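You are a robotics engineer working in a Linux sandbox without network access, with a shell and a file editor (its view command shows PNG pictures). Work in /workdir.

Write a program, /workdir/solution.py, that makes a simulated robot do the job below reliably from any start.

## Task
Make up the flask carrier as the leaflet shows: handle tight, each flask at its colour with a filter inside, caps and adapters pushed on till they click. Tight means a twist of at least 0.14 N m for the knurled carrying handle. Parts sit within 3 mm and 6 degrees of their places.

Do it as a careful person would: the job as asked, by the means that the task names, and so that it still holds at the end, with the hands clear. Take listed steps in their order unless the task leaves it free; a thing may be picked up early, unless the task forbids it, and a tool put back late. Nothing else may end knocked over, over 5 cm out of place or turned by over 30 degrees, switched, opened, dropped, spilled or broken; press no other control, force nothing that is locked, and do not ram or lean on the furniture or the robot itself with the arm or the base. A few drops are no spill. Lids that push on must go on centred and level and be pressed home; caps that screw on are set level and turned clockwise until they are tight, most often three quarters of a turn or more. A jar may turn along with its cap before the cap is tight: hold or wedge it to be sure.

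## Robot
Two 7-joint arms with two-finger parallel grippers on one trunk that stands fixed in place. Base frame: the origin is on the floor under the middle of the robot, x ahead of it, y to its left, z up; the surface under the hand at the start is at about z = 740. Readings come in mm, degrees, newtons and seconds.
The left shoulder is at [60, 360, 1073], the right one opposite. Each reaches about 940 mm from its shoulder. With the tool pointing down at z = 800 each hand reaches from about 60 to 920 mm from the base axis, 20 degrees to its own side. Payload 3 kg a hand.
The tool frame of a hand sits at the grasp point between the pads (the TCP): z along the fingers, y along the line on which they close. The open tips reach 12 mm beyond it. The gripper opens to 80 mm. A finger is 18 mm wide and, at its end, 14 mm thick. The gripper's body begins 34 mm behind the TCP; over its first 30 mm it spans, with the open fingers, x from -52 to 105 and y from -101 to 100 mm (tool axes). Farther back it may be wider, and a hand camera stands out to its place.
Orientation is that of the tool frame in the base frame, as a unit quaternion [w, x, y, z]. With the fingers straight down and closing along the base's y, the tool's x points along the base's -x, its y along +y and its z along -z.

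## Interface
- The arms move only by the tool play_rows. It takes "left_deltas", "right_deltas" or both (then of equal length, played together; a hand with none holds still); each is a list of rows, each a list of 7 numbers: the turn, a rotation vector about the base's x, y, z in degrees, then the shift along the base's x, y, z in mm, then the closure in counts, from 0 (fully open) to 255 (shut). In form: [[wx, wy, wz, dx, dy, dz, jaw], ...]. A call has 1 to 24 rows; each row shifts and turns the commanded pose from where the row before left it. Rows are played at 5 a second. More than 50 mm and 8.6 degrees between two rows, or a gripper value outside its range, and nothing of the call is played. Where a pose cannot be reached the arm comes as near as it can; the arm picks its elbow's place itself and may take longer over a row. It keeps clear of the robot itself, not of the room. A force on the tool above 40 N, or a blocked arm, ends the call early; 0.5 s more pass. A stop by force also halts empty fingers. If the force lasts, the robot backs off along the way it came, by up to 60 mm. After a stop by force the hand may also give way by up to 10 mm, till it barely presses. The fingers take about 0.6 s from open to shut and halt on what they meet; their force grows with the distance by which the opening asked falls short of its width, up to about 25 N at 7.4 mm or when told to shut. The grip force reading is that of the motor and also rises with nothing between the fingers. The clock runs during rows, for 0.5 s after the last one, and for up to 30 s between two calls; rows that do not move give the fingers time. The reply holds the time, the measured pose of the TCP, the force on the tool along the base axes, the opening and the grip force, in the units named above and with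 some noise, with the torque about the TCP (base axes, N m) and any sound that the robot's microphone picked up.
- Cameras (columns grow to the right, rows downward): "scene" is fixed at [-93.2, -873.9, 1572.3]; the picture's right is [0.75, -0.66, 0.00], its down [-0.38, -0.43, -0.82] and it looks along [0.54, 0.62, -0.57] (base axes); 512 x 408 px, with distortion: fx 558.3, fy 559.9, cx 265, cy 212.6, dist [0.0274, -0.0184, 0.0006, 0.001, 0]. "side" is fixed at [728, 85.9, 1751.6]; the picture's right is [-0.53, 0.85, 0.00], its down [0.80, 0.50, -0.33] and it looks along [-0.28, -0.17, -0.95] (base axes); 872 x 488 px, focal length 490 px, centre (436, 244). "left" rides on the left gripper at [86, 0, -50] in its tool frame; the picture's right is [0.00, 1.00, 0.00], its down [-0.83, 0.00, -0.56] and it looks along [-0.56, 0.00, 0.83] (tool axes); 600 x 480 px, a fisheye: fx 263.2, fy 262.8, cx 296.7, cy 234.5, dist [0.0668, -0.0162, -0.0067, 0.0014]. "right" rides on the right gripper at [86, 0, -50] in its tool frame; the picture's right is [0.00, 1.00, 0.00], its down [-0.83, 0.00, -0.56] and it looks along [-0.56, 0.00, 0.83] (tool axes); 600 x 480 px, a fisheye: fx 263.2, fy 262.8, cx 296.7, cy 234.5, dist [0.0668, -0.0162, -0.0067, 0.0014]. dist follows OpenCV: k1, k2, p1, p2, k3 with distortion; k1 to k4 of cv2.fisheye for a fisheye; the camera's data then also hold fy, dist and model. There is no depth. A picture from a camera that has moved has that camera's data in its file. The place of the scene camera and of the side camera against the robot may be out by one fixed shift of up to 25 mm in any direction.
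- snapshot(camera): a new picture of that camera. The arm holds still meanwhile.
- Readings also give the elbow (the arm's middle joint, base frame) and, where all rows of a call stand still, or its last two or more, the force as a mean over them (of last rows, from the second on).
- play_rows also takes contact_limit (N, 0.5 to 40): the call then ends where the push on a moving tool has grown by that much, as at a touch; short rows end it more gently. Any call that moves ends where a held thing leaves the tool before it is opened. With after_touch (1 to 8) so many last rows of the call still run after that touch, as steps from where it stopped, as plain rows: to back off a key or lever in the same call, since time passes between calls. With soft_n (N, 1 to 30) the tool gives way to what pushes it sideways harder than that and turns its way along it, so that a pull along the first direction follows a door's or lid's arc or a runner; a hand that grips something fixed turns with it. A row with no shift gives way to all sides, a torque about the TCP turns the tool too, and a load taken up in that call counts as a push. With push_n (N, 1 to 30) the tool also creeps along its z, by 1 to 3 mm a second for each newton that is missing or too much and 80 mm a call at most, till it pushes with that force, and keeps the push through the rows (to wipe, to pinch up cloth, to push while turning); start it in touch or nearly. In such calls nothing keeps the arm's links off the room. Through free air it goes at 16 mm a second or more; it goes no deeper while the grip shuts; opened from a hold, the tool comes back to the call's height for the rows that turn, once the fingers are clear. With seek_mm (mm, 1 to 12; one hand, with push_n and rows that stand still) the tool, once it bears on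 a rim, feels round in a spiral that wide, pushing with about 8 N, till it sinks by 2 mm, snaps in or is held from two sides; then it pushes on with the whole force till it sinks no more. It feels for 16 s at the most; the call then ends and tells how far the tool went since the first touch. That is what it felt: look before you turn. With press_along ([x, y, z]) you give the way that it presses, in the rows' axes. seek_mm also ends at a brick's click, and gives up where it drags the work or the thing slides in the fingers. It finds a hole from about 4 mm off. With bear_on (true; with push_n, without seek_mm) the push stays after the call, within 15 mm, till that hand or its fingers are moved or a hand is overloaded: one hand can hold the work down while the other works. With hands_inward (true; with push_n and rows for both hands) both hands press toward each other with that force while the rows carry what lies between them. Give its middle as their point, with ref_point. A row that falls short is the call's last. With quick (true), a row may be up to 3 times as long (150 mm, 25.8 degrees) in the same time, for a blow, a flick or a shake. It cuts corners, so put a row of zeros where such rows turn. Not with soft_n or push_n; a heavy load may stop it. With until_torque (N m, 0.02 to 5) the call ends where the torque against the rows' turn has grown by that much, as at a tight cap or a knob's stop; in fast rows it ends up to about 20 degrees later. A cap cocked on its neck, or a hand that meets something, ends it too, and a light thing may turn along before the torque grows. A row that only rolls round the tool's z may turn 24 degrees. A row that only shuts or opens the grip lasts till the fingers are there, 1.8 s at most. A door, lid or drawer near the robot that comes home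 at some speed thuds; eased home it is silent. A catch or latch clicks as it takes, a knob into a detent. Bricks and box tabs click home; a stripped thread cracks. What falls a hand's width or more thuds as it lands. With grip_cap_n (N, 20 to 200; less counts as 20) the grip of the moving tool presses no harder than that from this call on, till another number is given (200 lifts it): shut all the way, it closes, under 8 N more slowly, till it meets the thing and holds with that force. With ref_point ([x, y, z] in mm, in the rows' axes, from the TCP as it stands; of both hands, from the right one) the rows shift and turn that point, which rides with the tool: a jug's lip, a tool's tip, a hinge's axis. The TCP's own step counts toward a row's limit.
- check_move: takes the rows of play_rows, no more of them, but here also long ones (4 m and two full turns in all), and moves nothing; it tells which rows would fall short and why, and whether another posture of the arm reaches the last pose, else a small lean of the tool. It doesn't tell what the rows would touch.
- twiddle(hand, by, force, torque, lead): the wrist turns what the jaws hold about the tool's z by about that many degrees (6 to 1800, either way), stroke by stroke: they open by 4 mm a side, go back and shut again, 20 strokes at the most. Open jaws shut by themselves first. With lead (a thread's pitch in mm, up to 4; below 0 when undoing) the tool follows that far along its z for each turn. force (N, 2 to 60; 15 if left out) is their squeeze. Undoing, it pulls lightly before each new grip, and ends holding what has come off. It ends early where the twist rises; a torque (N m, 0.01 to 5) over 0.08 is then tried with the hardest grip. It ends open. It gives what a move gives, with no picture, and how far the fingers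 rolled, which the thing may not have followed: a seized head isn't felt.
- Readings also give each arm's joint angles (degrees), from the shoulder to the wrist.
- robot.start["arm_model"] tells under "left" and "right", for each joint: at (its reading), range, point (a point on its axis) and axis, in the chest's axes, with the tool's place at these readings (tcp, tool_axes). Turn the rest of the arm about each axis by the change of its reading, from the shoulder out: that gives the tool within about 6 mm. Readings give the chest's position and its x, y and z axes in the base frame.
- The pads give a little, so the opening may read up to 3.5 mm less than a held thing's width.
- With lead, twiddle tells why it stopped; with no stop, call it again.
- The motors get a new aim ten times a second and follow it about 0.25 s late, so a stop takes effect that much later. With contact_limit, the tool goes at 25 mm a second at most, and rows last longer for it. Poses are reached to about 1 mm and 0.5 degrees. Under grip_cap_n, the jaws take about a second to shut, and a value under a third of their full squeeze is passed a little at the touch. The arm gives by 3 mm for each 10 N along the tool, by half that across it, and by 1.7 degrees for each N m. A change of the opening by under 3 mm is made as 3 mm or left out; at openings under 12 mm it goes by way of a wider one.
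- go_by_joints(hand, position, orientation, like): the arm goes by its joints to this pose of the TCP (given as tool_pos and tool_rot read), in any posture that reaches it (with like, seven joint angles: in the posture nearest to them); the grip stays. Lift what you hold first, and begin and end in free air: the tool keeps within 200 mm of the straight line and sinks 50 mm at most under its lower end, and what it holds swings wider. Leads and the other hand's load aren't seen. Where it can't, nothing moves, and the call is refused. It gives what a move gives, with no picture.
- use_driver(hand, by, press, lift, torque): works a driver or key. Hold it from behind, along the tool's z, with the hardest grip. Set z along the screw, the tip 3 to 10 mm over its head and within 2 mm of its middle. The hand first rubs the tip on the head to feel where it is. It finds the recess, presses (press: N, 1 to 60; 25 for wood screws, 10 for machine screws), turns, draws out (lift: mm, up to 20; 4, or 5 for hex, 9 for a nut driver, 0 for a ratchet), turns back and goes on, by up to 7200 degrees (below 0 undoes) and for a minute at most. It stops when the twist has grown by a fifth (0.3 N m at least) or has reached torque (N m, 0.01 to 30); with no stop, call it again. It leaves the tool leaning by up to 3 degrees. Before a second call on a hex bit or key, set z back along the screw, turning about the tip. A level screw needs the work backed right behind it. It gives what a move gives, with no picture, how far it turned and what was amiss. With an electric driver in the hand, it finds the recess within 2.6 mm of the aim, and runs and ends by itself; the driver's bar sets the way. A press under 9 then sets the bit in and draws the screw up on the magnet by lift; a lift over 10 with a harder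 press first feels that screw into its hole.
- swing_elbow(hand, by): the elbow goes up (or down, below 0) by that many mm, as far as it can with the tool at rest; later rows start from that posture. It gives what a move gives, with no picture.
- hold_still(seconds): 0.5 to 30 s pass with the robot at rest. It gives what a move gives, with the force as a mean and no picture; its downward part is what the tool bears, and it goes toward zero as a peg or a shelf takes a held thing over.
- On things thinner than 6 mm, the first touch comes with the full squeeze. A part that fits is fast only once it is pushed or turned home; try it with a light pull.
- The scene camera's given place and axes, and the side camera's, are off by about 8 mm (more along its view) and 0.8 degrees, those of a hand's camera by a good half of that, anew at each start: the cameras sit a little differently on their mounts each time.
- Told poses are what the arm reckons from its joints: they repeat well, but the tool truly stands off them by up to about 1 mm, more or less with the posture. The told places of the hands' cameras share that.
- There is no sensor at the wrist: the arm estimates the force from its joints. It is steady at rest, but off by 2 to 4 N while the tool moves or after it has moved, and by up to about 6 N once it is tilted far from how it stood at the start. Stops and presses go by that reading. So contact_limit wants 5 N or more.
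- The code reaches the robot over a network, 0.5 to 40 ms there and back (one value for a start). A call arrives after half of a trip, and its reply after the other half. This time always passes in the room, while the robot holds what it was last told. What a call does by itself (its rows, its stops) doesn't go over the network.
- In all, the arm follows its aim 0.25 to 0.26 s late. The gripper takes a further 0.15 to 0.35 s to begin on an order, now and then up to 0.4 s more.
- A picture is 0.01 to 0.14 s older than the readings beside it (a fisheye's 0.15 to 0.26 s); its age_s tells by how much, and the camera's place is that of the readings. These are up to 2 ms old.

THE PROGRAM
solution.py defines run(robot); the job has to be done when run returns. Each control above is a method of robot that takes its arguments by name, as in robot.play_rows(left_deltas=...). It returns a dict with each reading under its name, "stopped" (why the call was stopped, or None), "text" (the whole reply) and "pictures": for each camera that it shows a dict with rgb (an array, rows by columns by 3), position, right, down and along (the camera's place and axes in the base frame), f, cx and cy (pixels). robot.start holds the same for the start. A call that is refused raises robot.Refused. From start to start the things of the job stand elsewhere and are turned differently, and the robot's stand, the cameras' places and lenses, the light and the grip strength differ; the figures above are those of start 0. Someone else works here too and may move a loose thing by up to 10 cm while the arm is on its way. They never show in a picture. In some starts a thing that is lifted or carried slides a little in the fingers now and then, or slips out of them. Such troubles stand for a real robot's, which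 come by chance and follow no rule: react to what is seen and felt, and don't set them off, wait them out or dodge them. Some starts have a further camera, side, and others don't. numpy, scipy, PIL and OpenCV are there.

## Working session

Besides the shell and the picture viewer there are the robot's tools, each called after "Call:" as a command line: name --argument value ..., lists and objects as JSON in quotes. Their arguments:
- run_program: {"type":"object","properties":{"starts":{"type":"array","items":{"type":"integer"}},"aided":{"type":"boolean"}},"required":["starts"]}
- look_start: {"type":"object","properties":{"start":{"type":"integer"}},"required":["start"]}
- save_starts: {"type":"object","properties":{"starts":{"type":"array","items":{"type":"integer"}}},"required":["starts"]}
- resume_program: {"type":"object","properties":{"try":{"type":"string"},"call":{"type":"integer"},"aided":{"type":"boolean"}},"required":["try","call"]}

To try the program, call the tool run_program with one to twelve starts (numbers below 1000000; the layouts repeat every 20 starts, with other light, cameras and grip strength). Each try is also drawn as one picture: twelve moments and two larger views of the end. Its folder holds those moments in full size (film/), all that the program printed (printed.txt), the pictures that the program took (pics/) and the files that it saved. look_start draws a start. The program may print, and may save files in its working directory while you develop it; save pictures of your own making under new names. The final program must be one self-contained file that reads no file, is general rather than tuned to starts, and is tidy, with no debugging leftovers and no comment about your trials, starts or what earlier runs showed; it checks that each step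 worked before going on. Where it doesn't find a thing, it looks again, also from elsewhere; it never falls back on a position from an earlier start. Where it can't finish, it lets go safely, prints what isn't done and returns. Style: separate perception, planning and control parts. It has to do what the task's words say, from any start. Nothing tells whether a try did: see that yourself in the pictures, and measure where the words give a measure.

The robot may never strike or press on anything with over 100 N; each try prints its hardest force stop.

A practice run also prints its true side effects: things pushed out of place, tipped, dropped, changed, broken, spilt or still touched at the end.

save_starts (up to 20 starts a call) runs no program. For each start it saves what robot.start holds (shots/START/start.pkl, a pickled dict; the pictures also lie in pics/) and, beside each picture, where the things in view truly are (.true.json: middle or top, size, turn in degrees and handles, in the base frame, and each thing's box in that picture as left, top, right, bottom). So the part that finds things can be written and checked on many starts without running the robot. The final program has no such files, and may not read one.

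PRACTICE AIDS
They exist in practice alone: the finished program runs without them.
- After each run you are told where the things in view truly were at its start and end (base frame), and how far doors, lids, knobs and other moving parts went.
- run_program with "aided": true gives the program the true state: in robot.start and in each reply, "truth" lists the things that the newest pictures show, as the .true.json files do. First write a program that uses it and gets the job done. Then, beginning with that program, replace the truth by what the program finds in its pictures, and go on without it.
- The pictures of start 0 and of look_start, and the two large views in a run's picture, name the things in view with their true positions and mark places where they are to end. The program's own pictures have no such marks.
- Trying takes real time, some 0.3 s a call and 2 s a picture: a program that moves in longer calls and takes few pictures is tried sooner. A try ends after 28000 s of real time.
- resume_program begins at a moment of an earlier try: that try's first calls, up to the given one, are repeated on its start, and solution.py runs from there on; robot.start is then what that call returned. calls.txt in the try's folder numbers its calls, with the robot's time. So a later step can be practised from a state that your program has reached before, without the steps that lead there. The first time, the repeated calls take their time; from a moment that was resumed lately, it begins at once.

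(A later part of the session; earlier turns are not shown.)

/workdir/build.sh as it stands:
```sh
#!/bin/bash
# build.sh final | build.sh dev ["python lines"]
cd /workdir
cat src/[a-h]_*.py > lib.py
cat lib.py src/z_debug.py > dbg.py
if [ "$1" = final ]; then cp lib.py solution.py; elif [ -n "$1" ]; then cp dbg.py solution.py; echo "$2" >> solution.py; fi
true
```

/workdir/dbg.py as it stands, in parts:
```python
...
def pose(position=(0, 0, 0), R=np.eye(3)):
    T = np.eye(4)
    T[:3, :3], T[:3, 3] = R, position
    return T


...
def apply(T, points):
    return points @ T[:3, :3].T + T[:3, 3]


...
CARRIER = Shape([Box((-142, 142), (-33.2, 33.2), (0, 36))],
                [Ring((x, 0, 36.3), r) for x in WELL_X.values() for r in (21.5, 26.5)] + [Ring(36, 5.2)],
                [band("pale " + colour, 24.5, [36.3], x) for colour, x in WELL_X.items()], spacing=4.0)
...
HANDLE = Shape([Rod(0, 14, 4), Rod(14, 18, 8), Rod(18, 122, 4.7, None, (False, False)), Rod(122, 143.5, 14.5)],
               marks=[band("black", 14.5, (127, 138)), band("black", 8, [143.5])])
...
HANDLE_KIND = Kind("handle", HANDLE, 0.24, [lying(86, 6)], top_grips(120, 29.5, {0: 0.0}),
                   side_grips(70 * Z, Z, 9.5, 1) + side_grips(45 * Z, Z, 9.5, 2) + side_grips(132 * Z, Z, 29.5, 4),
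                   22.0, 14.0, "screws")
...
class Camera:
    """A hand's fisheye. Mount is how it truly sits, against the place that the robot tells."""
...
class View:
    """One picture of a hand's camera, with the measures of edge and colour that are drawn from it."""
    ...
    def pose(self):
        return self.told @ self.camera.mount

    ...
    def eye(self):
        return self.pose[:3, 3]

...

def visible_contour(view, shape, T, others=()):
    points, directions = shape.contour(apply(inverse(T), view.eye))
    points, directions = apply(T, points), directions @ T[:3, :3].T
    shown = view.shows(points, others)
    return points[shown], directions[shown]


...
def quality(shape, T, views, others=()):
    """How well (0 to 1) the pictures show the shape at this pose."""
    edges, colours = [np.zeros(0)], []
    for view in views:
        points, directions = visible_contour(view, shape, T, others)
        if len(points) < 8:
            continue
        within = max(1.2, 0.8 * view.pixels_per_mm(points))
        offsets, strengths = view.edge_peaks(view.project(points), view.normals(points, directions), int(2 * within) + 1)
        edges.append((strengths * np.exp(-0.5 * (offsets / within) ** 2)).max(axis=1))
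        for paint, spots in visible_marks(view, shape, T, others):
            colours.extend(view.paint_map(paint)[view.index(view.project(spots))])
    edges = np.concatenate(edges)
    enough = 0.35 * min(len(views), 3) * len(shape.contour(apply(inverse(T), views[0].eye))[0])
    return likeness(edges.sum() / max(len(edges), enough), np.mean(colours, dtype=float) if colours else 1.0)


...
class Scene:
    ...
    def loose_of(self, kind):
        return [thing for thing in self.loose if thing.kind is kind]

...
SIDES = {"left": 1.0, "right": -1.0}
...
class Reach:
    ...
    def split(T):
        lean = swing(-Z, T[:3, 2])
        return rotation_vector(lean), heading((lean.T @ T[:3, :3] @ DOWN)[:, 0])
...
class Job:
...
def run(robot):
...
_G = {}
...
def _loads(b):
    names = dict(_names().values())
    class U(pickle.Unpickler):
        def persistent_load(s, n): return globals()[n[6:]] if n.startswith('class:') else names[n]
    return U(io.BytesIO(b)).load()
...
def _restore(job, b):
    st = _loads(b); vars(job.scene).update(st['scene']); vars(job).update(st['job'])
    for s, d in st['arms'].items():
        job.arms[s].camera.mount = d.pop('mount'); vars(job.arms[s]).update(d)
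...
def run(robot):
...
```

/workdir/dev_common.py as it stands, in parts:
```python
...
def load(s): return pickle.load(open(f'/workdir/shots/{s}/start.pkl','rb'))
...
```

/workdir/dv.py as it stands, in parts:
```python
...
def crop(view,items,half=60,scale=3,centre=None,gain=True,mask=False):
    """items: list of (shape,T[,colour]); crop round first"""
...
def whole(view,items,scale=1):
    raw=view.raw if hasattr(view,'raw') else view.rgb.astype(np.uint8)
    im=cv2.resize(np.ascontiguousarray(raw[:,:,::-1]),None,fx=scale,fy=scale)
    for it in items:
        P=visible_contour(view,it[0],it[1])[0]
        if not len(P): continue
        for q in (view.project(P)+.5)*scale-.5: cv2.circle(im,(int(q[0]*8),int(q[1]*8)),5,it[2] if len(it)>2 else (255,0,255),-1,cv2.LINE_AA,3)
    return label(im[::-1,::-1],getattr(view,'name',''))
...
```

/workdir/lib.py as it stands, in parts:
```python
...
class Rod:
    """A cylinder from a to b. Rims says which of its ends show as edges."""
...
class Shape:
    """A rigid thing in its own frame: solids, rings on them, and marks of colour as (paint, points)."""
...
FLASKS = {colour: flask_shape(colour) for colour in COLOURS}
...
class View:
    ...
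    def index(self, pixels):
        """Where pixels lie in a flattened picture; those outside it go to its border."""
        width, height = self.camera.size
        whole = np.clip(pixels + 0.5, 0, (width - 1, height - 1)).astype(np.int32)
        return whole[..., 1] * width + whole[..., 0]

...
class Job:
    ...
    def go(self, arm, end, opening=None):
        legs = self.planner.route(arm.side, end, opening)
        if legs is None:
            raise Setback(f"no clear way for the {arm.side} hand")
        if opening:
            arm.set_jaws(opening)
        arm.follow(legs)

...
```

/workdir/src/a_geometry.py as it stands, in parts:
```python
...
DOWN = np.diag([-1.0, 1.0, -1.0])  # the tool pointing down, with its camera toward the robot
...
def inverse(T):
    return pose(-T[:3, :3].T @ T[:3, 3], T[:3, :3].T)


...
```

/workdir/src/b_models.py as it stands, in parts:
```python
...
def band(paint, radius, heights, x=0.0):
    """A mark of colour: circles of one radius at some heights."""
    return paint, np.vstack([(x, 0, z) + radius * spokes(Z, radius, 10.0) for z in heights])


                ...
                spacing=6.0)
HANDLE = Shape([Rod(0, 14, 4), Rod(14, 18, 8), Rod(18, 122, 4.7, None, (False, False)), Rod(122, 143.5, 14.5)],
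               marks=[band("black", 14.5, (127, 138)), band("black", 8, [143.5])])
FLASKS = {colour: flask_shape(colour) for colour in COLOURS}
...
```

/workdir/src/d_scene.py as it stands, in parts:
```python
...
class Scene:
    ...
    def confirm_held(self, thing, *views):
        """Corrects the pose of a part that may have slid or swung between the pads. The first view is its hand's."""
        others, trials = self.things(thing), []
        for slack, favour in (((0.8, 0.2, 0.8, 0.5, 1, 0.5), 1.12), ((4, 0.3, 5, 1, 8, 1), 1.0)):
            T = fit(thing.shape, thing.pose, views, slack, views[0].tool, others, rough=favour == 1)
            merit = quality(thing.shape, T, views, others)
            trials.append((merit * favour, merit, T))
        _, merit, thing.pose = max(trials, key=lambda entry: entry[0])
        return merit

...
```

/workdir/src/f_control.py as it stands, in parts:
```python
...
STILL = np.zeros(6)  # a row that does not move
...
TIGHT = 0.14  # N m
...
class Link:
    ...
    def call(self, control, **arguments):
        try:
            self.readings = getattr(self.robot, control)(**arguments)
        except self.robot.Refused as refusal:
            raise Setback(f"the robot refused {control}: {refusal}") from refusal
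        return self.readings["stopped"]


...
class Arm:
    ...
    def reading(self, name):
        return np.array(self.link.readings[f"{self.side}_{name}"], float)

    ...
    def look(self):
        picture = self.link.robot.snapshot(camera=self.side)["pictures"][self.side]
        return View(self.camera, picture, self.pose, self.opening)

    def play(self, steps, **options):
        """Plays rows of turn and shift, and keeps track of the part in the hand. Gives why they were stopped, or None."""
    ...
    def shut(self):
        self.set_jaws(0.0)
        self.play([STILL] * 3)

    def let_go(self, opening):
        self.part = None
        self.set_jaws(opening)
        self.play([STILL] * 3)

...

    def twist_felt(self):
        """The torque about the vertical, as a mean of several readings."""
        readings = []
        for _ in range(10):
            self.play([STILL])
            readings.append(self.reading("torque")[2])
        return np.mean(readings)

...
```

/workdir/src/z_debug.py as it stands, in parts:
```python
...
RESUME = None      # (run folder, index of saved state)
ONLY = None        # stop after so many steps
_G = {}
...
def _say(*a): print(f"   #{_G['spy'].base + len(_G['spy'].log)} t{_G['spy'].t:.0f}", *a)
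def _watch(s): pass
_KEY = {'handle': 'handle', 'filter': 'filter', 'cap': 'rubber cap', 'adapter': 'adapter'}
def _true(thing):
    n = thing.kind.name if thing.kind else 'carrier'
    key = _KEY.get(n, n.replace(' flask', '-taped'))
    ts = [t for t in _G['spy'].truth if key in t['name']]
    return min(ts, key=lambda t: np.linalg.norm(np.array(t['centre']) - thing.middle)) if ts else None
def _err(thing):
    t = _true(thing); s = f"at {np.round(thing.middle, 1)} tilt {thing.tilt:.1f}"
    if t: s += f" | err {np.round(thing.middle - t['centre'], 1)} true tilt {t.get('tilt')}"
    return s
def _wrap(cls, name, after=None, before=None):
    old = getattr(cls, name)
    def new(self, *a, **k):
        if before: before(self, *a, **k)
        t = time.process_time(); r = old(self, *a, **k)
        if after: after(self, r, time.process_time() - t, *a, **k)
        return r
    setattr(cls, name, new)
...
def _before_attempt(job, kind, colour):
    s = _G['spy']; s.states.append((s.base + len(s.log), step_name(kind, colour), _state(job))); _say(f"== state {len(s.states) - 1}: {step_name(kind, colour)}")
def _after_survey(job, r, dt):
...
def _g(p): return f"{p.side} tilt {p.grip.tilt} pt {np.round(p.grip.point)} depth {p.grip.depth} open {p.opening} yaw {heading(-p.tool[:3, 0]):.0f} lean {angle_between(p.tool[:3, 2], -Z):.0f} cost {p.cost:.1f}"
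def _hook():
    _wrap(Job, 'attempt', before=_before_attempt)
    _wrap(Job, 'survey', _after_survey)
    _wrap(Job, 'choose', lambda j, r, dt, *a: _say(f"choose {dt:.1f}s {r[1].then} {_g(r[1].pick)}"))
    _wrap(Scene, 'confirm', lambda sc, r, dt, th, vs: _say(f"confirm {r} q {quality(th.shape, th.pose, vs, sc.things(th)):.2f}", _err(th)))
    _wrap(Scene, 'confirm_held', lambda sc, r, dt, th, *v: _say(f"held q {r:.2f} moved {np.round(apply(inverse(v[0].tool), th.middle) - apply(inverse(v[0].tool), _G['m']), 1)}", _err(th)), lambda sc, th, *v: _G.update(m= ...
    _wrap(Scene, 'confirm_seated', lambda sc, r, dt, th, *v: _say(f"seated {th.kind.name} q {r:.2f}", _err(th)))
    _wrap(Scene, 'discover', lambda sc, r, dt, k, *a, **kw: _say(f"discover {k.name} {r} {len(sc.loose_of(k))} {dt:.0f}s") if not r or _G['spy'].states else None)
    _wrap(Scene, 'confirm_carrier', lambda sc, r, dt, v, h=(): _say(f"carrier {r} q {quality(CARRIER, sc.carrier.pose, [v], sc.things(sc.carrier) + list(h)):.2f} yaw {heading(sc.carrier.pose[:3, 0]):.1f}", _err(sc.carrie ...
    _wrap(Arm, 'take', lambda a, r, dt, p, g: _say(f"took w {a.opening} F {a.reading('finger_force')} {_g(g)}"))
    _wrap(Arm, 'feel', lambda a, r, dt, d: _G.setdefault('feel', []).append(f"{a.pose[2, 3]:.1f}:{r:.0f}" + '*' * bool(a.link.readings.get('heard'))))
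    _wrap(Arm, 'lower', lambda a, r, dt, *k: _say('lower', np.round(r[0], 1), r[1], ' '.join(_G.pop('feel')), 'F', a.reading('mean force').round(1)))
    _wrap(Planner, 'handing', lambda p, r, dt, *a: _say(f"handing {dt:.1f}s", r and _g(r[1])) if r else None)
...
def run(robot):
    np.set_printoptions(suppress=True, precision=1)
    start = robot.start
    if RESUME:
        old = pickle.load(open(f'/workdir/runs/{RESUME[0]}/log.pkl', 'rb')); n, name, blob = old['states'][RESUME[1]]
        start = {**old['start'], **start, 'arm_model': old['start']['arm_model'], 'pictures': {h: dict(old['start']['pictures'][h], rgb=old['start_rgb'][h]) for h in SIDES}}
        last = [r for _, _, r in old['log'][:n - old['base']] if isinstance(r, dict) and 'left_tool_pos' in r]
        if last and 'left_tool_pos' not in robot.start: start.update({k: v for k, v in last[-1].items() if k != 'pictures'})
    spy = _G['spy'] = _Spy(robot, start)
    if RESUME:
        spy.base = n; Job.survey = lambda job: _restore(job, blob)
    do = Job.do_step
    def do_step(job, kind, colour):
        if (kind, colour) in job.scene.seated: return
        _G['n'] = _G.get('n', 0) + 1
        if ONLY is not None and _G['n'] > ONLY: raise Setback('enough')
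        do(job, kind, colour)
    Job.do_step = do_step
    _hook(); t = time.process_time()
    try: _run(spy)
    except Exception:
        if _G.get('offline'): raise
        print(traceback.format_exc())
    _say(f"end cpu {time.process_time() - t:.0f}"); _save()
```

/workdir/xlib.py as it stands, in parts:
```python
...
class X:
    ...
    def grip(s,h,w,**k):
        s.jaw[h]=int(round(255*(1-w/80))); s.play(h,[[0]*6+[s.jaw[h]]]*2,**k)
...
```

```bash
cd /workdir; head -34 runs/013_start4/printed.txt | cut -c1-220; ls runs/013_start4 runs/013_start4/pics | head -40; python3 - <<'E'
import pickle,numpy as np
L=pickle.load(open('runs/013_start4/log.pkl','rb'))['log']
for i,(n,k,r) in enumerate(L):
    if 52<=i<=104 and n!='snapshot': print(i+1,n,r['right_torque'],r['right_wrist_force'],r['right_tool_pos'],r['right_tool_rot'],r['right_gripper_width'],r['right_finger_force'])
E
```

```text
   #22 t54 survey cpu 26 {'left': [0.3, 0.0, 7.5], 'right': [-2.5, -0.4, -0.8]} fixtures [[542.0, -206.0, 753.0], [561.0, 287.0, 743.0], [834.0, 3.0, 869.0]]
       carrier  at [546.4   7.4 758. ] tilt 0.0 | err [ 0.4  0.4 -0. ] true tilt 0
       handle hole at [ 654.8 -212.7  823.6] tilt 0.2 | err [-0.2  0.3 -0.4] true tilt 0
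       filter  at [ 436.5 -236.4  754.6] tilt 2.1 | err [ 0.5 -0.4  1.6] true tilt 0
       filter  at [ 491.6 -287.6  750.7] tilt 11.6 | err [ 0.6  0.4 -0.3] true tilt 20
       filter  at [ 440.6 -164.7  753.4] tilt 1.2 | err [0.6 0.3 0.4] true tilt 0
       filter  at [ 493.8 -122.3  750.6] tilt 18.8 | err [ 0.8  1.7 -1.4] true tilt 27
       adapter hole at [ 570.8 -249.7  788.6] tilt 4.4 | err [-0.2  0.3 -1.4] true tilt 4
       adapter hole at [ 575.7 -165.7  788.9] tilt 4.2 | err [-0.3  1.3 -1.1] true tilt 4
       adapter hole at [ 637.7 -169.2  788.7] tilt 4.2 | err [-0.3  0.8 -1.3] true tilt 4
       adapter  at [ 665.7 -305.1  748. ] tilt 83.9 | err [ 94.7 -55.1 -42. ] true tilt 4
       cap  at [458.2 246.7 767.8] tilt 0.7 | err [ 0.2 -0.3 -1.2] true tilt 0
       cap  at [459.6 330.3 767.8] tilt 0.2 | err [ 0.6 -0.7 -1.2] true tilt 0
       cap  at [525.9 245.5 767.6] tilt 0.5 | err [67.9 -1.5 -1.4] true tilt 0
       cap  at [527.3 329.3 767.5] tilt 0.4 | err [ 0.3 -0.7 -1.5] true tilt 0
       red flask  at [662.8 327.3 799. ] tilt 0.1 | err [-0.2 -0.7  0. ] true tilt 0
       blue flask  at [597.3 328.5 798.8] tilt 0.1 | err [ 0.3 -0.5 -0.2] true tilt 0
       yellow flask  at [661.5 243.5 799.1] tilt 0.1 | err [-0.5 -0.5  0.1] true tilt 0
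       green flask  at [595.8 244.4 799. ] tilt 0.1 | err [-0.2 -0.6 -0. ] true tilt 0
   #22 t54 == state 0: handle
   #22 t54 choose 0.0s seat right tilt 0 pt [  0.   0. 132.] depth 0.0 open 47.5 yaw 15 lean 0 cost 0.3
   #25 t66 confirm True q 0.50 at [ 655.6 -213.1  823.6] tilt 0.5 | err [ 0.6 -0.1 -0.4] true tilt 0
   #33 t76 took w 29.5 F 22.8 right tilt 0 pt [  0.   0. 132.] depth 0.0 open 47.5 yaw 15 lean 1 cost 0.3
   #36 t81 held q 0.54 moved [-2.8  0.3  1.7] at [548.3   9.9 891. ] tilt 1.7 | err [ 2.3  2.9 -2. ] true tilt 1
   #36 t81 carrier True q 0.84 yaw 7.1 at [546.3   8.1 758. ] tilt 0.0 | err [ 0.3  1.1 -0. ] true tilt 0
   #38 t83 held q 0.60 moved [-0.1 -0.  -0. ] at [545.8   8.5 859.8] tilt 0.4 | err [ 2.8  3.5 -2.2] true tilt 2
   #38 t83 carrier True q 0.81 yaw 7.1 at [546.5   8.2 758. ] tilt 0.0 | err [ 0.5  1.2 -0. ] true tilt 0
   #53 t99 lower 3.4 False 913.9:-3 912.0:-3 909.6:-3 908.0:-3 905.6:-2 904.0:-2 900.3:-2 898.9:-3 898.9:-1 898.9:1 898.9:-1 F [ 3.   1.8 -1. ]
   #55 t212 [twiddle] stopped=the twist at the wrist rose to the torque asked for heard=None
   #57 t215 [play_rows] stopped=stopped in row 2 (right hand): the torque grew by the amount asked; the commanded pose is now the measured one heard=None
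   #80 t233 [play_rows] stopped=stopped in row 3 (right hand): the torque grew by the amount asked; the commanded pose is now the measured one heard=None
   #103 t252 [play_rows] stopped=stopped in row 3 (right hand): the torque grew by the amount asked; the commanded pose is now the measured one heard=None
   #126 t271 [play_rows] stopped=stopped in row 2 (right hand): the torque grew by the amount asked; the commanded pose is now the measured one heard=None
   #150 t289 seated handle q 0.57 at [543.    7.6 833.8] tilt 0.0 | err [-1.   2.6 -0.2] true tilt 0
runs/013_start4:
calls.txt
film
film.png
log.pkl
pics
printed.txt
solution.py

runs/013_start4/pics:
000_left.json
000_left.png
000_right.json
000_right.png
000_scene.json
000_scene.png
000_side.json
000_side.png
004_right.json
004_right.png
007_right.json
007_right.png
009_right.json
009_right.png
011_right.json
011_right.png
014_right.json
014_right.png
018_left.json
018_left.png
021_left.json
021_left.png
023_left.json
023_left.png
025_left.json
025_left.png
028_left.json
028_left.png
032_right.json
032_right.png
53 play_rows [-0.16, 0.02, 0.05] [3.0, 1.9, -1.0] [543.6, 5.4, 898.9] [0.017, -0.345, 0.938, 0.001] 29.5 22.7
54 twiddle [-0.03, 0.18, 0.13] [0.4, 1.0, -1.0] [543.8, 5.5, 894.2] [0.005, 0.501, 0.865, 0.006] 45.8 0.0
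55 twiddle [0.03, -0.08, 0.07] [-0.6, 0.2, -1.9] [543.7, 6.2, 893.5] [-0.009, 0.791, -0.612, 0.009] 46.5 0.0
56 play_rows [0.04, -0.08, 0.09] [-0.7, 0.2, -1.9] [543.7, 6.2, 893.5] [-0.009, 0.791, -0.612, 0.009] 29.5 23.4
57 play_rows [0.06, 0.12, -0.1] [-0.6, 0.3, -1.0] [543.7, 6.0, 893.5] [-0.008, 0.785, -0.62, 0.008] 29.2 23.3
58 play_rows [0.08, 0.12, -0.09] [-0.4, 0.0, -1.5] [543.7, 6.0, 893.5] [-0.008, 0.785, -0.619, 0.008] 29.2 23.1
59 play_rows [0.06, 0.12, -0.05] [-0.4, 0.1, -1.5] [543.7, 6.0, 893.5] [-0.008, 0.785, -0.619, 0.008] 29.2 23.3
60 play_rows [0.07, 0.13, -0.04] [-0.3, -0.1, -1.5] [543.7, 6.1, 893.5] [-0.008, 0.785, -0.619, 0.008] 29.2 22.8
61 play_rows [0.08, 0.13, -0.01] [-0.3, 0.0, -1.5] [543.7, 6.1, 893.5] [-0.008, 0.786, -0.618, 0.008] 29.2 23.3
62 play_rows [0.08, 0.14, -0.01] [-0.3, 0.0, -1.5] [543.7, 6.1, 893.5] [-0.008, 0.786, -0.618, 0.008] 29.2 23.2
63 play_rows [0.07, 0.13, 0.0] [-0.4, 0.0, -1.6] [543.7, 6.1, 893.5] [-0.008, 0.786, -0.618, 0.008] 29.2 22.9
64 play_rows [0.08, 0.12, 0.02] [-0.4, 0.1, -1.6] [543.7, 6.1, 893.5] [-0.008, 0.786, -0.618, 0.008] 29.2 23.0
65 play_rows [0.06, 0.13, 0.04] [-0.3, 0.0, -1.5] [543.7, 6.1, 893.5] [-0.008, 0.786, -0.618, 0.008] 29.2 22.8
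66 play_rows [0.07, 0.13, 0.04] [-0.5, 0.1, -1.5] [543.7, 6.1, 893.5] [-0.008, 0.786, -0.618, 0.008] 29.2 22.5
67 play_rows [0.06, 0.13, 0.06] [-0.4, 0.0, -1.5] [543.7, 6.1, 893.5] [-0.008, 0.786, -0.618, 0.008] 29.2 22.6
68 play_rows [0.07, 0.02, 0.06] [-0.4, 0.9, -1.7] [543.7, 6.1, 893.5] [-0.008, 0.786, -0.618, 0.008] 41.2 0.0
69 play_rows [0.06, 0.02, 0.06] [-0.4, 0.9, -1.7] [543.7, 6.1, 893.5] [-0.008, 0.786, -0.618, 0.008] 41.2 0.0
70 play_rows [0.06, 0.02, 0.06] [-0.4, 0.9, -1.7] [543.7, 6.1, 893.5] [-0.008, 0.786, -0.618, 0.008] 41.2 0.1
71 play_rows [0.07, 0.03, 0.06] [-0.3, 0.9, -1.7] [543.7, 6.1, 893.5] [-0.008, 0.786, -0.618, 0.008] 41.2 0.1
72 play_rows [0.07, 0.02, 0.06] [-0.4, 0.9, -1.7] [543.7, 6.1, 893.5] [-0.008, 0.786, -0.618, 0.008] 41.2 0.1
73 play_rows [0.07, 0.01, 0.06] [-0.4, 0.9, -1.7] [543.7, 6.1, 893.5] [-0.008, 0.786, -0.618, 0.008] 41.2 0.2
74 play_rows [0.07, 0.01, 0.05] [-0.4, 0.8, -1.7] [543.7, 6.1, 893.5] [-0.008, 0.786, -0.618, 0.008] 41.2 0.1
75 play_rows [0.07, 0.02, 0.06] [-0.3, 0.9, -1.7] [543.7, 6.1, 893.5] [-0.008, 0.786, -0.618, 0.008] 41.2 0.0
76 play_rows [0.07, 0.02, 0.05] [-0.3, 0.9, -1.6] [543.7, 6.1, 893.5] [-0.008, 0.786, -0.618, 0.008] 41.2 0.0
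77 play_rows [0.07, 0.02, 0.06] [-0.3, 0.8, -1.7] [543.7, 6.1, 893.5] [-0.008, 0.786, -0.618, 0.008] 41.2 0.1
78 play_rows [0.07, 0.02, 0.07] [-0.3, 0.9, -1.7] [543.7, 6.1, 893.5] [-0.008, 0.786, -0.618, 0.008] 41.2 0.2
79 play_rows [0.08, 0.02, 0.08] [-0.2, 0.9, -1.6] [543.7, 6.1, 893.5] [-0.008, 0.786, -0.618, 0.008] 29.2 23.0
80 play_rows [0.02, 0.08, -0.03] [-0.5, 0.4, -1.0] [543.7, 6.0, 893.5] [-0.007, 0.776, -0.631, 0.008] 29.2 23.1
81 play_rows [0.02, 0.07, -0.02] [-0.3, 0.2, -1.5] [543.7, 6.0, 893.5] [-0.007, 0.776, -0.631, 0.008] 29.2 23.0
82 play_rows [0.03, 0.08, 0.0] [-0.2, 0.3, -1.4] [543.7, 6.0, 893.5] [-0.007, 0.776, -0.63, 0.008] 29.2 22.9
83 play_rows [0.02, 0.07, 0.01] [-0.4, 0.2, -1.4] [543.7, 6.0, 893.5] [-0.007, 0.776, -0.63, 0.008] 29.2 23.4
84 play_rows [0.02, 0.08, 0.02] [-0.2, 0.4, -1.6] [543.7, 6.0, 893.5] [-0.007, 0.776, -0.63, 0.008] 29.2 22.6
85 play_rows [0.01, 0.09, 0.04] [-0.2, 0.3, -1.4] [543.7, 6.0, 893.5] [-0.007, 0.776, -0.63, 0.008] 29.2 23.4
86 play_rows [0.03, 0.07, 0.04] [-0.3, 0.3, -1.5] [543.7, 6.0, 893.5] [-0.007, 0.776, -0.63, 0.008] 29.2 23.0
87 play_rows [0.03, 0.08, 0.06] [-0.3, 0.3, -1.4] [543.7, 6.0, 893.5] [-0.007, 0.777, -0.629, 0.008] 29.2 22.6
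88 play_rows [0.02, 0.08, 0.08] [-0.3, 0.5, -1.3] [543.7, 6.0, 893.5] [-0.007, 0.777, -0.629, 0.008] 29.2 22.8
89 play_rows [0.02, 0.1, 0.08] [-0.3, 0.3, -1.5] [543.7, 6.0, 893.5] [-0.007, 0.777, -0.629, 0.008] 29.2 23.4
90 play_rows [0.02, 0.09, 0.09] [-0.4, 0.4, -1.5] [543.7, 6.0, 893.5] [-0.007, 0.777, -0.629, 0.008] 29.2 23.0
91 play_rows [0.02, 0.0, 0.14] [-0.2, 0.6, -1.5] [543.7, 6.0, 893.5] [-0.007, 0.777, -0.629, 0.008] 41.2 0.0
92 play_rows [0.01, -0.02, 0.15] [-0.3, 0.8, -1.5] [543.7, 6.0, 893.5] [-0.007, 0.777, -0.629, 0.008] 41.2 0.0
93 play_rows [0.02, -0.02, 0.15] [-0.3, 0.7, -1.5] [543.7, 6.0, 893.5] [-0.007, 0.777, -0.629, 0.008] 41.2 0.1
94 play_rows [0.01, -0.02, 0.15] [-0.3, 0.8, -1.5] [543.7, 6.0, 893.5] [-0.007, 0.777, -0.629, 0.008] 41.2 0.1
95 play_rows [0.02, -0.01, 0.15] [-0.2, 0.7, -1.5] [543.7, 6.0, 893.5] [-0.007, 0.777, -0.629, 0.008] 41.2 0.1
96 play_rows [0.02, -0.01, 0.14] [-0.3, 0.7, -1.6] [543.7, 6.0, 893.5] [-0.007, 0.777, -0.629, 0.008] 41.2 0.1
97 play_rows [0.02, -0.01, 0.14] [-0.2, 0.8, -1.6] [543.7, 6.0, 893.5] [-0.007, 0.777, -0.629, 0.008] 41.2 0.1
98 play_rows [0.03, -0.02, 0.14] [-0.3, 0.7, -1.6] [543.7, 6.0, 893.5] [-0.007, 0.777, -0.629, 0.008] 41.2 0.2
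99 play_rows [0.02, -0.01, 0.15] [-0.3, 0.7, -1.5] [543.7, 6.0, 893.5] [-0.007, 0.777, -0.629, 0.008] 41.2 0.1
100 play_rows [0.03, -0.01, 0.15] [-0.2, 0.8, -1.5] [543.7, 6.0, 893.5] [-0.007, 0.777, -0.629, 0.008] 41.2 0.0
101 play_rows [0.02, -0.02, 0.14] [-0.4, 0.7, -1.6] [543.7, 6.0, 893.5] [-0.007, 0.777, -0.629, 0.008] 41.2 0.1
102 play_rows [0.03, -0.01, 0.15] [-0.1, 0.7, -1.6] [543.7, 6.0, 893.5] [-0.007, 0.777, -0.629, 0.008] 29.2 22.9
103 play_rows [0.01, 0.15, 0.01] [0.6, 1.4, -1.2] [543.6, 6.3, 893.5] [-0.005, 0.761, -0.648, 0.006] 29.2 23.1
104 play_rows [0.02, 0.15, 0.03] [0.6, 1.5, -1.3] [543.6, 6.2, 893.5] [-0.005, 0.761, -0.648, 0.006] 29.2 23.0
105 play_rows [0.01, 0.14, 0.05] [0.7, 1.7, -1.4] [543.6, 6.2, 893.5] [-0.005, 0.762, -0.648, 0.006] 29.2 22.6
```

```bash
cd /workdir; ls runs/013_start4/pics | tr '\n' ' '; head -12 runs/013_start4/calls.txt; cat > rp.py <<'E'
"""offline helpers: R=Run('013'); R.view(n); R.job(i); python rp.py 013 -> replay"""
import sys, glob, pickle, os
import dbg
from dbg import *
from dv import crop, whole, ortho, mosaic, label
import dv
for _n in ('visible_contour',): setattr(dv,_n,getattr(dbg,_n))
np.set_printoptions(precision=1,suppress=True,linewidth=170)
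class Refused(Exception): pass
class Run:
    def __init__(s,name):
        s.dir=sorted(glob.glob(f'/workdir/runs/{name}*'))[0]; d=pickle.load(open(s.dir+'/log.pkl','rb')); vars(s).update(d)
        for h in SIDES: s.start['pictures'][h]['rgb']=s.start_rgb[h]
        s.snaps=[s.base+i+1 for i,e in enumerate(s.log) if e[0]=='snapshot']
        files=[f for f in sorted(glob.glob(s.dir+'/pics/*.png'),key=lambda f:int(os.path.basename(f).split('_')[0])) if not os.path.basename(f).startswith('000')]
        s.files=dict(zip(s.snaps,files[-len(s.snaps):])); s.Refused=Refused; s.i=0
        s.cams={h:Camera(s.start['pictures'][h]) for h in SIDES}
        if s.states:
            for h,a in dbg._loads(s.states[-1][2])['arms'].items(): s.cams[h].mount=a['mount']
    def entry(s,n): return s.log[n-1-s.base]
    def reply(s,n):
        name,k,r=s.entry(n)
        if isinstance(r,str): raise Refused(r)
        if name=='snapshot':
            c=k['camera']; r=dict(r,pictures={c:dict(r['pictures'][c],rgb=cv2.imread(s.files[n])[:,:,::-1].copy())})
        return r
    def readings(s,n):
        while n>s.base and (s.entry(n)[0]=='snapshot' or isinstance(s.entry(n)[2],str)): n-=1
        return s.entry(n)[2] if n>s.base else s.start
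    def tool(s,n,h):
        r=s.readings(n); return pose(r[h+'_tool_pos'],Rotation.from_quat(np.roll(r[h+'_tool_rot'],-1)).as_matrix())
    def view(s,n):
        h=s.entry(n)[1]['camera']; r=s.reply(n); p=r['pictures'][h]
        v=View(s.cams[h],p,s.tool(n,h),s.readings(n)[h+'_gripper_width']); v.raw=p['rgb']; v.name=n; v.truth=r.get('truth'); v.hand=h; return v
    def job(s,i):
        j=Job(s); dbg._restore(j,s.states[i][2]); s.i=s.states[i][0]-s.base; j.link.readings=s.readings(s.states[i][0]); return j
    def __getattr__(s,name):
        if name.startswith('_'): raise AttributeError(name)
        def f(**k):
            s.i+=1; n=s.base+s.i
            if s.i>len(s.log) or s.entry(n)[0]!=name: raise SystemExit(f'diverged at {n}: {name}')
            return s.reply(n)
        return f
    def replay(s,i=None):
        dbg._G['offline']=True
        if i is not None:
            dbg.RESUME=(os.path.basename(s.dir),i); s.i=s.states[i][0]-s.base; s.start={**s.start,**{k:v for k,v in s.readings(s.states[i][0]).items() if k!='pictures'}}
        dbg.run(s)
if __name__=='__main__':
    Run(sys.argv[1]).replay(int(sys.argv[2]) if len(sys.argv)>2 else None)
E
cat > u1.py <<'E'
from rp import *
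R=Run('013'); print(R.snaps)
j=R.job(0); h=j.scene.loose_of(HANDLE_KIND)[0]
ims=[]
for n in (36,38):
    v=R.view(n); T=pose(apply(v.tool,np.array([0,0,132.])),np.eye(3))
    print([ (t['name'],t['centre'],t['tilt']) for t in v.truth if 'handle' in t['name']],T[:3,3])
    ims.append(cv2.resize(whole(v,[(HANDLE,T),(CARRIER,j.scene.carrier.pose,(0,255,0))],2)[100:900,250:950],None,fx=1,fy=1))
cv2.imwrite('v/a.png',np.hstack(ims))
E
python3 u1.py
```

```text
000_left.json 000_left.png 000_right.json 000_right.png 000_scene.json 000_scene.png 000_side.json 000_side.png 004_right.json 004_right.png 007_right.json 007_right.png 009_right.json 009_right.png 011_right.json 011_right.png 014_right.json 014_right.png 018_left.json 018_left.png 021_left.json 021_left.png 023_left.json 023_left.png 025_left.json 025_left.png 028_left.json 028_left.png 032_right.json 032_right.png 046_right.json 046_right.png 048_right.json 048_right.png 170_right.json 170_right.png 174_left.json 174_left.png 186_left.json 186_left.png 188_left.json 188_left.png 209_left.json 209_left.png 1 2.9 s play_rows
2 5.4 s play_rows
3 5.4 s snapshot
4 12.3 s play_rows
5 12.3 s snapshot
6 15.3 s play_rows
7 15.3 s snapshot
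8 17.1 s play_rows
9 17.1 s snapshot
10 20.5 s play_rows
11 20.5 s snapshot
12 35.5 s play_rows
[3, 5, 7, 9, 11, 14, 16, 18, 20, 22, 25, 36, 38, 150, 153, 164, 166, 186]
[('knurled carrying handle', [546.0, 7.0, 893.0], 1)] [546.6   8.  821. ]
[('knurled carrying handle', [543.0, 5.0, 862.0], 2)] [545.7   7.4 789.7]
```

View /workdir/v/a.png

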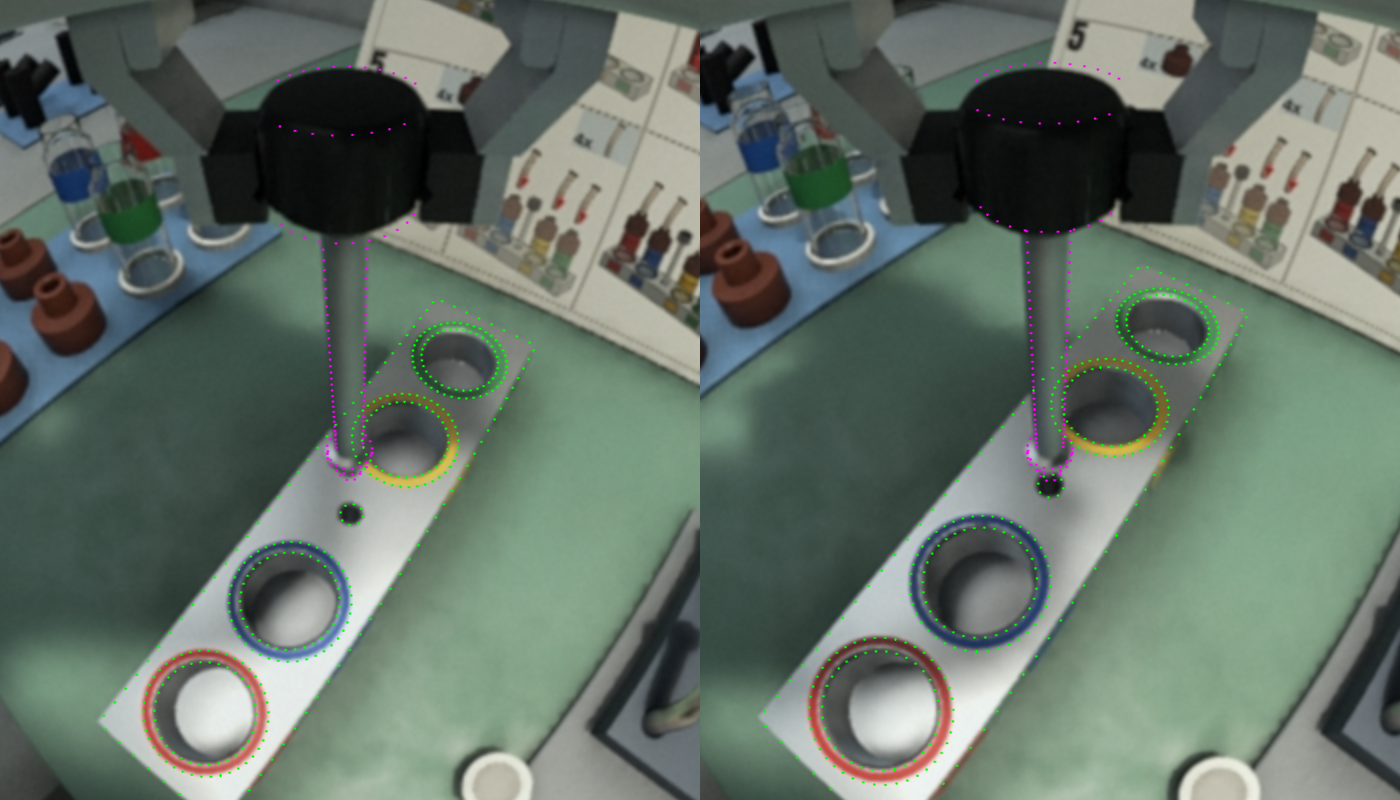

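```bash
cd /workdir; cat > u1.py <<'E'
from rp import *
R=Run('013')
K=Shape([Rod(0, 14, 4), Rod(14, 18, 8), Rod(18, 122, 4.7, None, (False, False)), Rod(122, 124, 12.8,None,(True,False)), Rod(124, 141.5, 14.7,None,(False,False)), Rod(141.5, 143.5, 12.8,None,(False,True))],spacing=2)
ims=[]
v=R.view(36); T=v.tool@pose((0,0,132),DOWN)
ims.append(crop(v,[(K,T)],half=25,scale=5,centre=apply(T,132*Z)))
ims.append(crop(v,[(K,T)],half=25,scale=5,centre=apply(T,12*Z)))
v=R.view(25); T=pose((655,-213,752))
ims.append(crop(v,[(K,T)],half=25,scale=5,centre=apply(T,132*Z)))
v=R.view(153); T=pose((544,5,762))
v=R.view(166); ims.append(crop(v,[(K,T)],half=25,scale=5,centre=apply(T,132*Z)))
ims.append(crop(v,[(K,T)],half=25,scale=5,centre=apply(T,18*Z)))
F=FLASKS['red']; T=v.tool@pose((0,0,106),DOWN);ims.append(crop(v,[(F,T)],half=60,scale=5,centre=apply(T,70*Z)))
cv2.imwrite('v/a.png',mosaic(ims,3))
E
python3 u1.py
```

```text
(no output)
```

View /workdir/v/a.png

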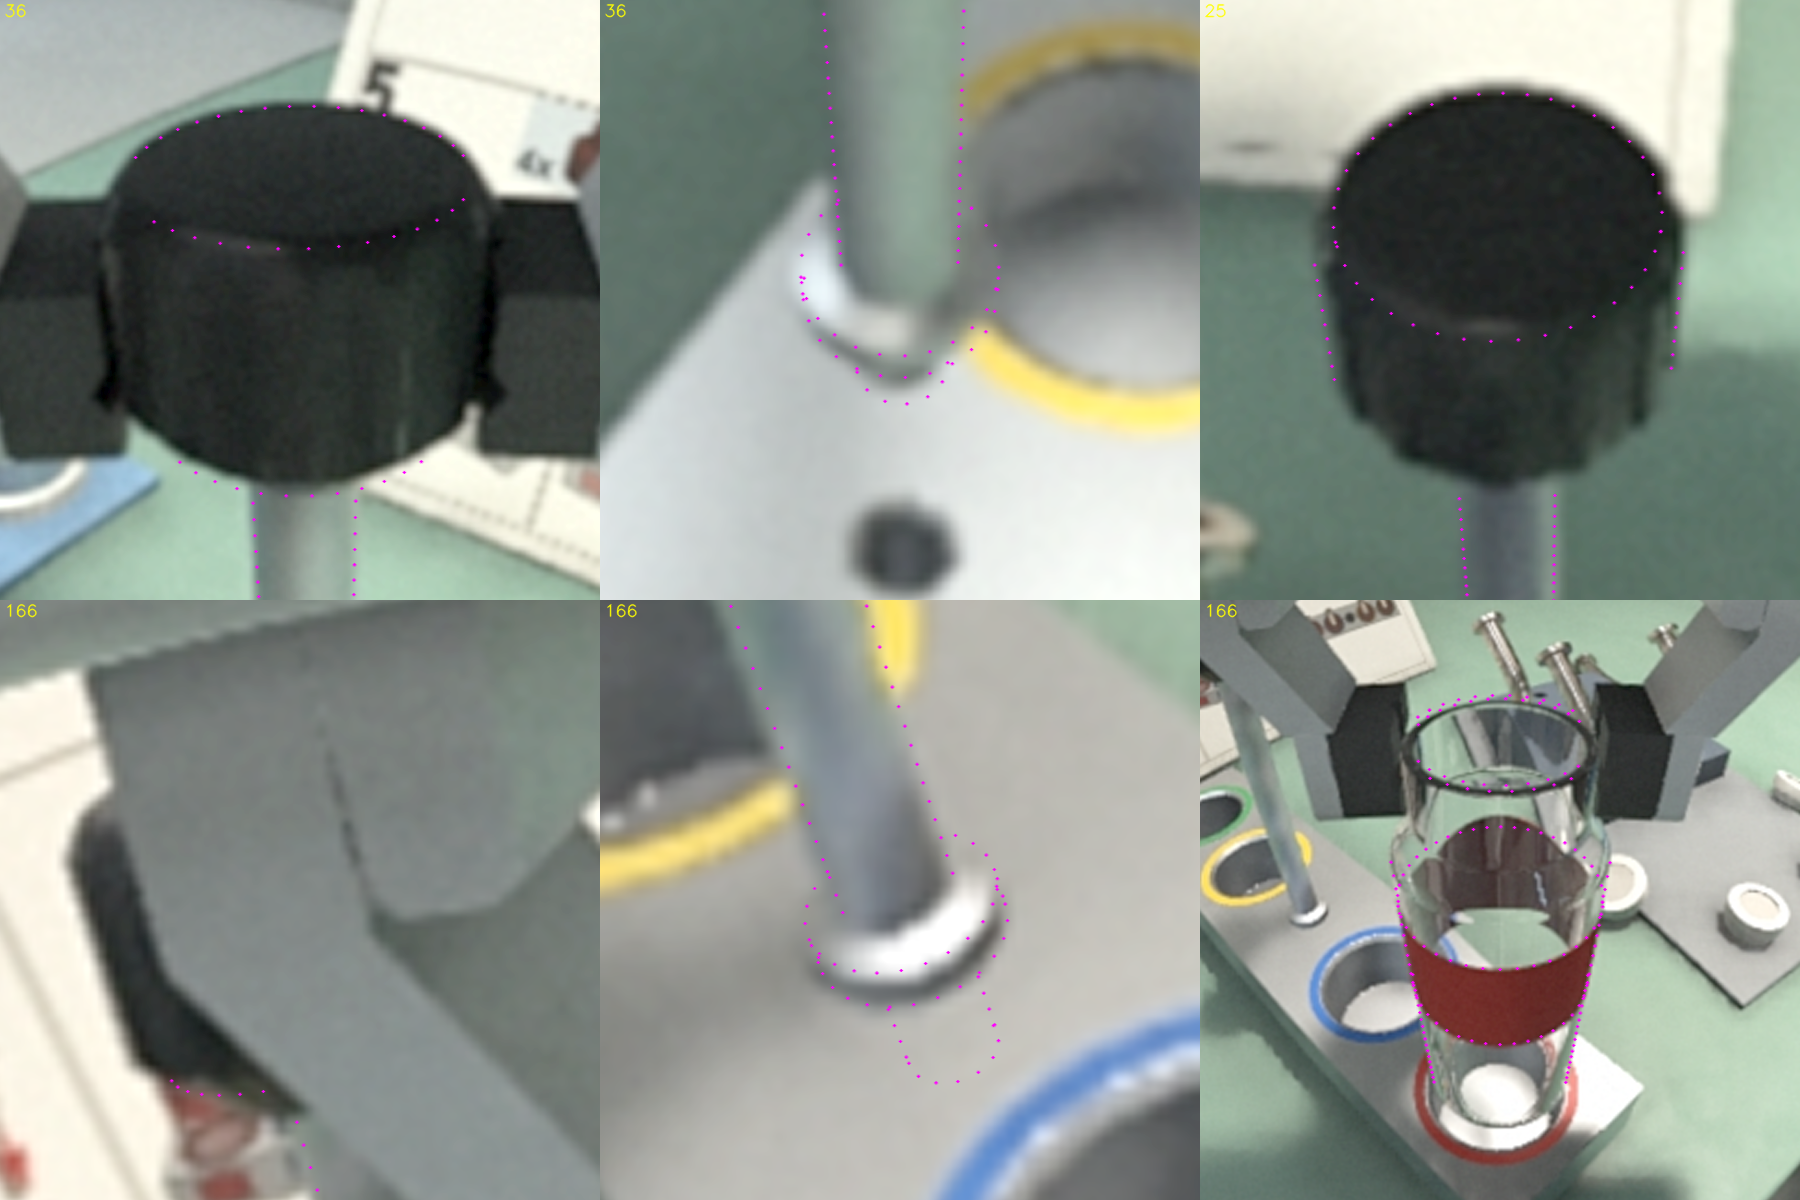

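```bash
cd /workdir; python3 - <<'E'
def sub(p,a,b):
    p='/workdir/src/'+p; s=open(p).read(); assert s.count(a)==1,(p,a,s.count(a)); open(p,'w').write(s.replace(a,b))
sub('b_models.py','''HANDLE = Shape([Rod(0, 14, 4), Rod(14, 18, 8), Rod(18, 122, 4.7, None, (False, False)), Rod(122, 143.5, 14.5)],
               marks=[band("black", 14.5, (127, 138)), band("black", 8, [143.5])])''','''HANDLE = Shape([Rod(0, 14, 3.8), Rod(14, 18, 7.8), Rod(18, 123, 4.8, None, (False, False)),
                Rod(123, 143.5, 12.8), Rod(125, 141.5, 14.5, None, (False, False))],
               marks=[band("black", 14.5, (128, 138)), band("black", 8, [143.5])])''')
sub('d_scene.py','''for slack, favour in (((0.8, 0.2, 0.8, 0.5, 1, 0.5), 1.12), ((4, 0.3, 5, 1, 8, 1), 1.0)):''','''for slack, favour in (((0.3, 0.2, 0.3, 0.3, 0.6, 0.3), 1.2), ((2, 0.3, 5, 1, 8, 1), 1.0)):''')
a=open('/workdir/src/f_control.py').read(); i=a.index('    def twist_felt')
open('/workdir/src/f_control.py','w').write(a[:i]+'''    def twist_felt(self, turning, count):
        """The torque about the vertical after each of some small clockwise turns."""
        readings = []
        for _ in range(count):
            self.play([np.array([0, 0, -turning, 0, 0, 0]), STILL])
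            readings.append(self.reading("torque")[2])
        return readings

    def screw_down(self):
        """Turns the held handle clockwise till it is tight, and lets it go. Gives the twist that it last bore."""
        opening, twist_borne = self.grip.width + 12, 0.0
        self.part = None
        for _ in range(4):
            if self.link.call("twiddle", hand=self.side, by=900, force=20, torque=0.2, lead=1.5):
                self.shut()
                loaded = np.mean(self.twist_felt(1.5, 6)[-4:])
                self.let_go(opening)
                twist_borne = loaded - np.mean(self.twist_felt(1.5, 5)[-4:])
                if twist_borne > TIGHT:
                    break
        return twist_borne


''')
sub('z_debug.py','''def _watch(s): pass''','''def _watch(s):
    known = _G.setdefault('known', {}); job = _G.get('job')
    for t in s.truth:
        c = np.array(t['centre']); ps = known.setdefault(t['name'], [])
        hands = [a for a in job.arms.values() if np.linalg.norm(a.pose[:3, 3] - c) < 85 and a.jaw == 255] if job else []
        if hands and hands[0].part and _true(hands[0].part) is t:
            a = hands[0]; _say(f"   in hand: true {np.round(apply(inverse(a.pose), c), 1)} tilt {t['tilt']} believed {np.round(apply(a.held, a.part.shape.middle), 1)} w {a.opening}")
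        elif not any(np.linalg.norm(c - p) < 3.5 for p in ps):
            if s.log: _say('   NEW POS', t['name'], c, 'yaw', t['yaw'], 'tilt', t['tilt'])
            ps.append(c)''')
sub('z_debug.py','''    s = _G['spy']; s.states.append(''','''    _G['job'] = job; s = _G['spy']; s.states.append(''')
sub('z_debug.py','''    if RESUME:
        spy.base = n;''','''    _watch(spy)
    if RESUME:
        spy.base = n;''')
sub('z_debug.py','''F {a.reading('finger_force')} {_g(g)}"))''','''F {a.reading('finger_force')} {_g(g)}") or (EXTRA and a.look()))
    _wrap(Job, 'pick', lambda j, r, dt, *a: EXTRA and r.look())
    _wrap(Arm, 'twist_felt', lambda a, r, dt, *k: _say('twist', np.round(r, 2).tolist()))''')
sub('z_debug.py','''ONLY = None ''','''EXTRA = False
ONLY = None ''')
E
cat > sub.py <<'E'
def sub(p,a,b):
    p='/workdir/src/'+[f for f in sorted(__import__('os').listdir('/workdir/src')) if f.startswith(p)][0]; s=open(p).read(); assert s.count(a)==1,(p,a,s.count(a)); open(p,'w').write(s.replace(a,b))
def between(p,a,b,new):
    p='/workdir/src/'+[f for f in sorted(__import__('os').listdir('/workdir/src')) if f.startswith(p)][0]; s=open(p).read(); i=s.index(a); j=s.index(b,i+1) if b else len(s); open(p,'w').write(s[:i]+new+s[j:])
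E
./build.sh dev "EXTRA=True"; python3 -c "import dbg"
```

```text
(no output)
```

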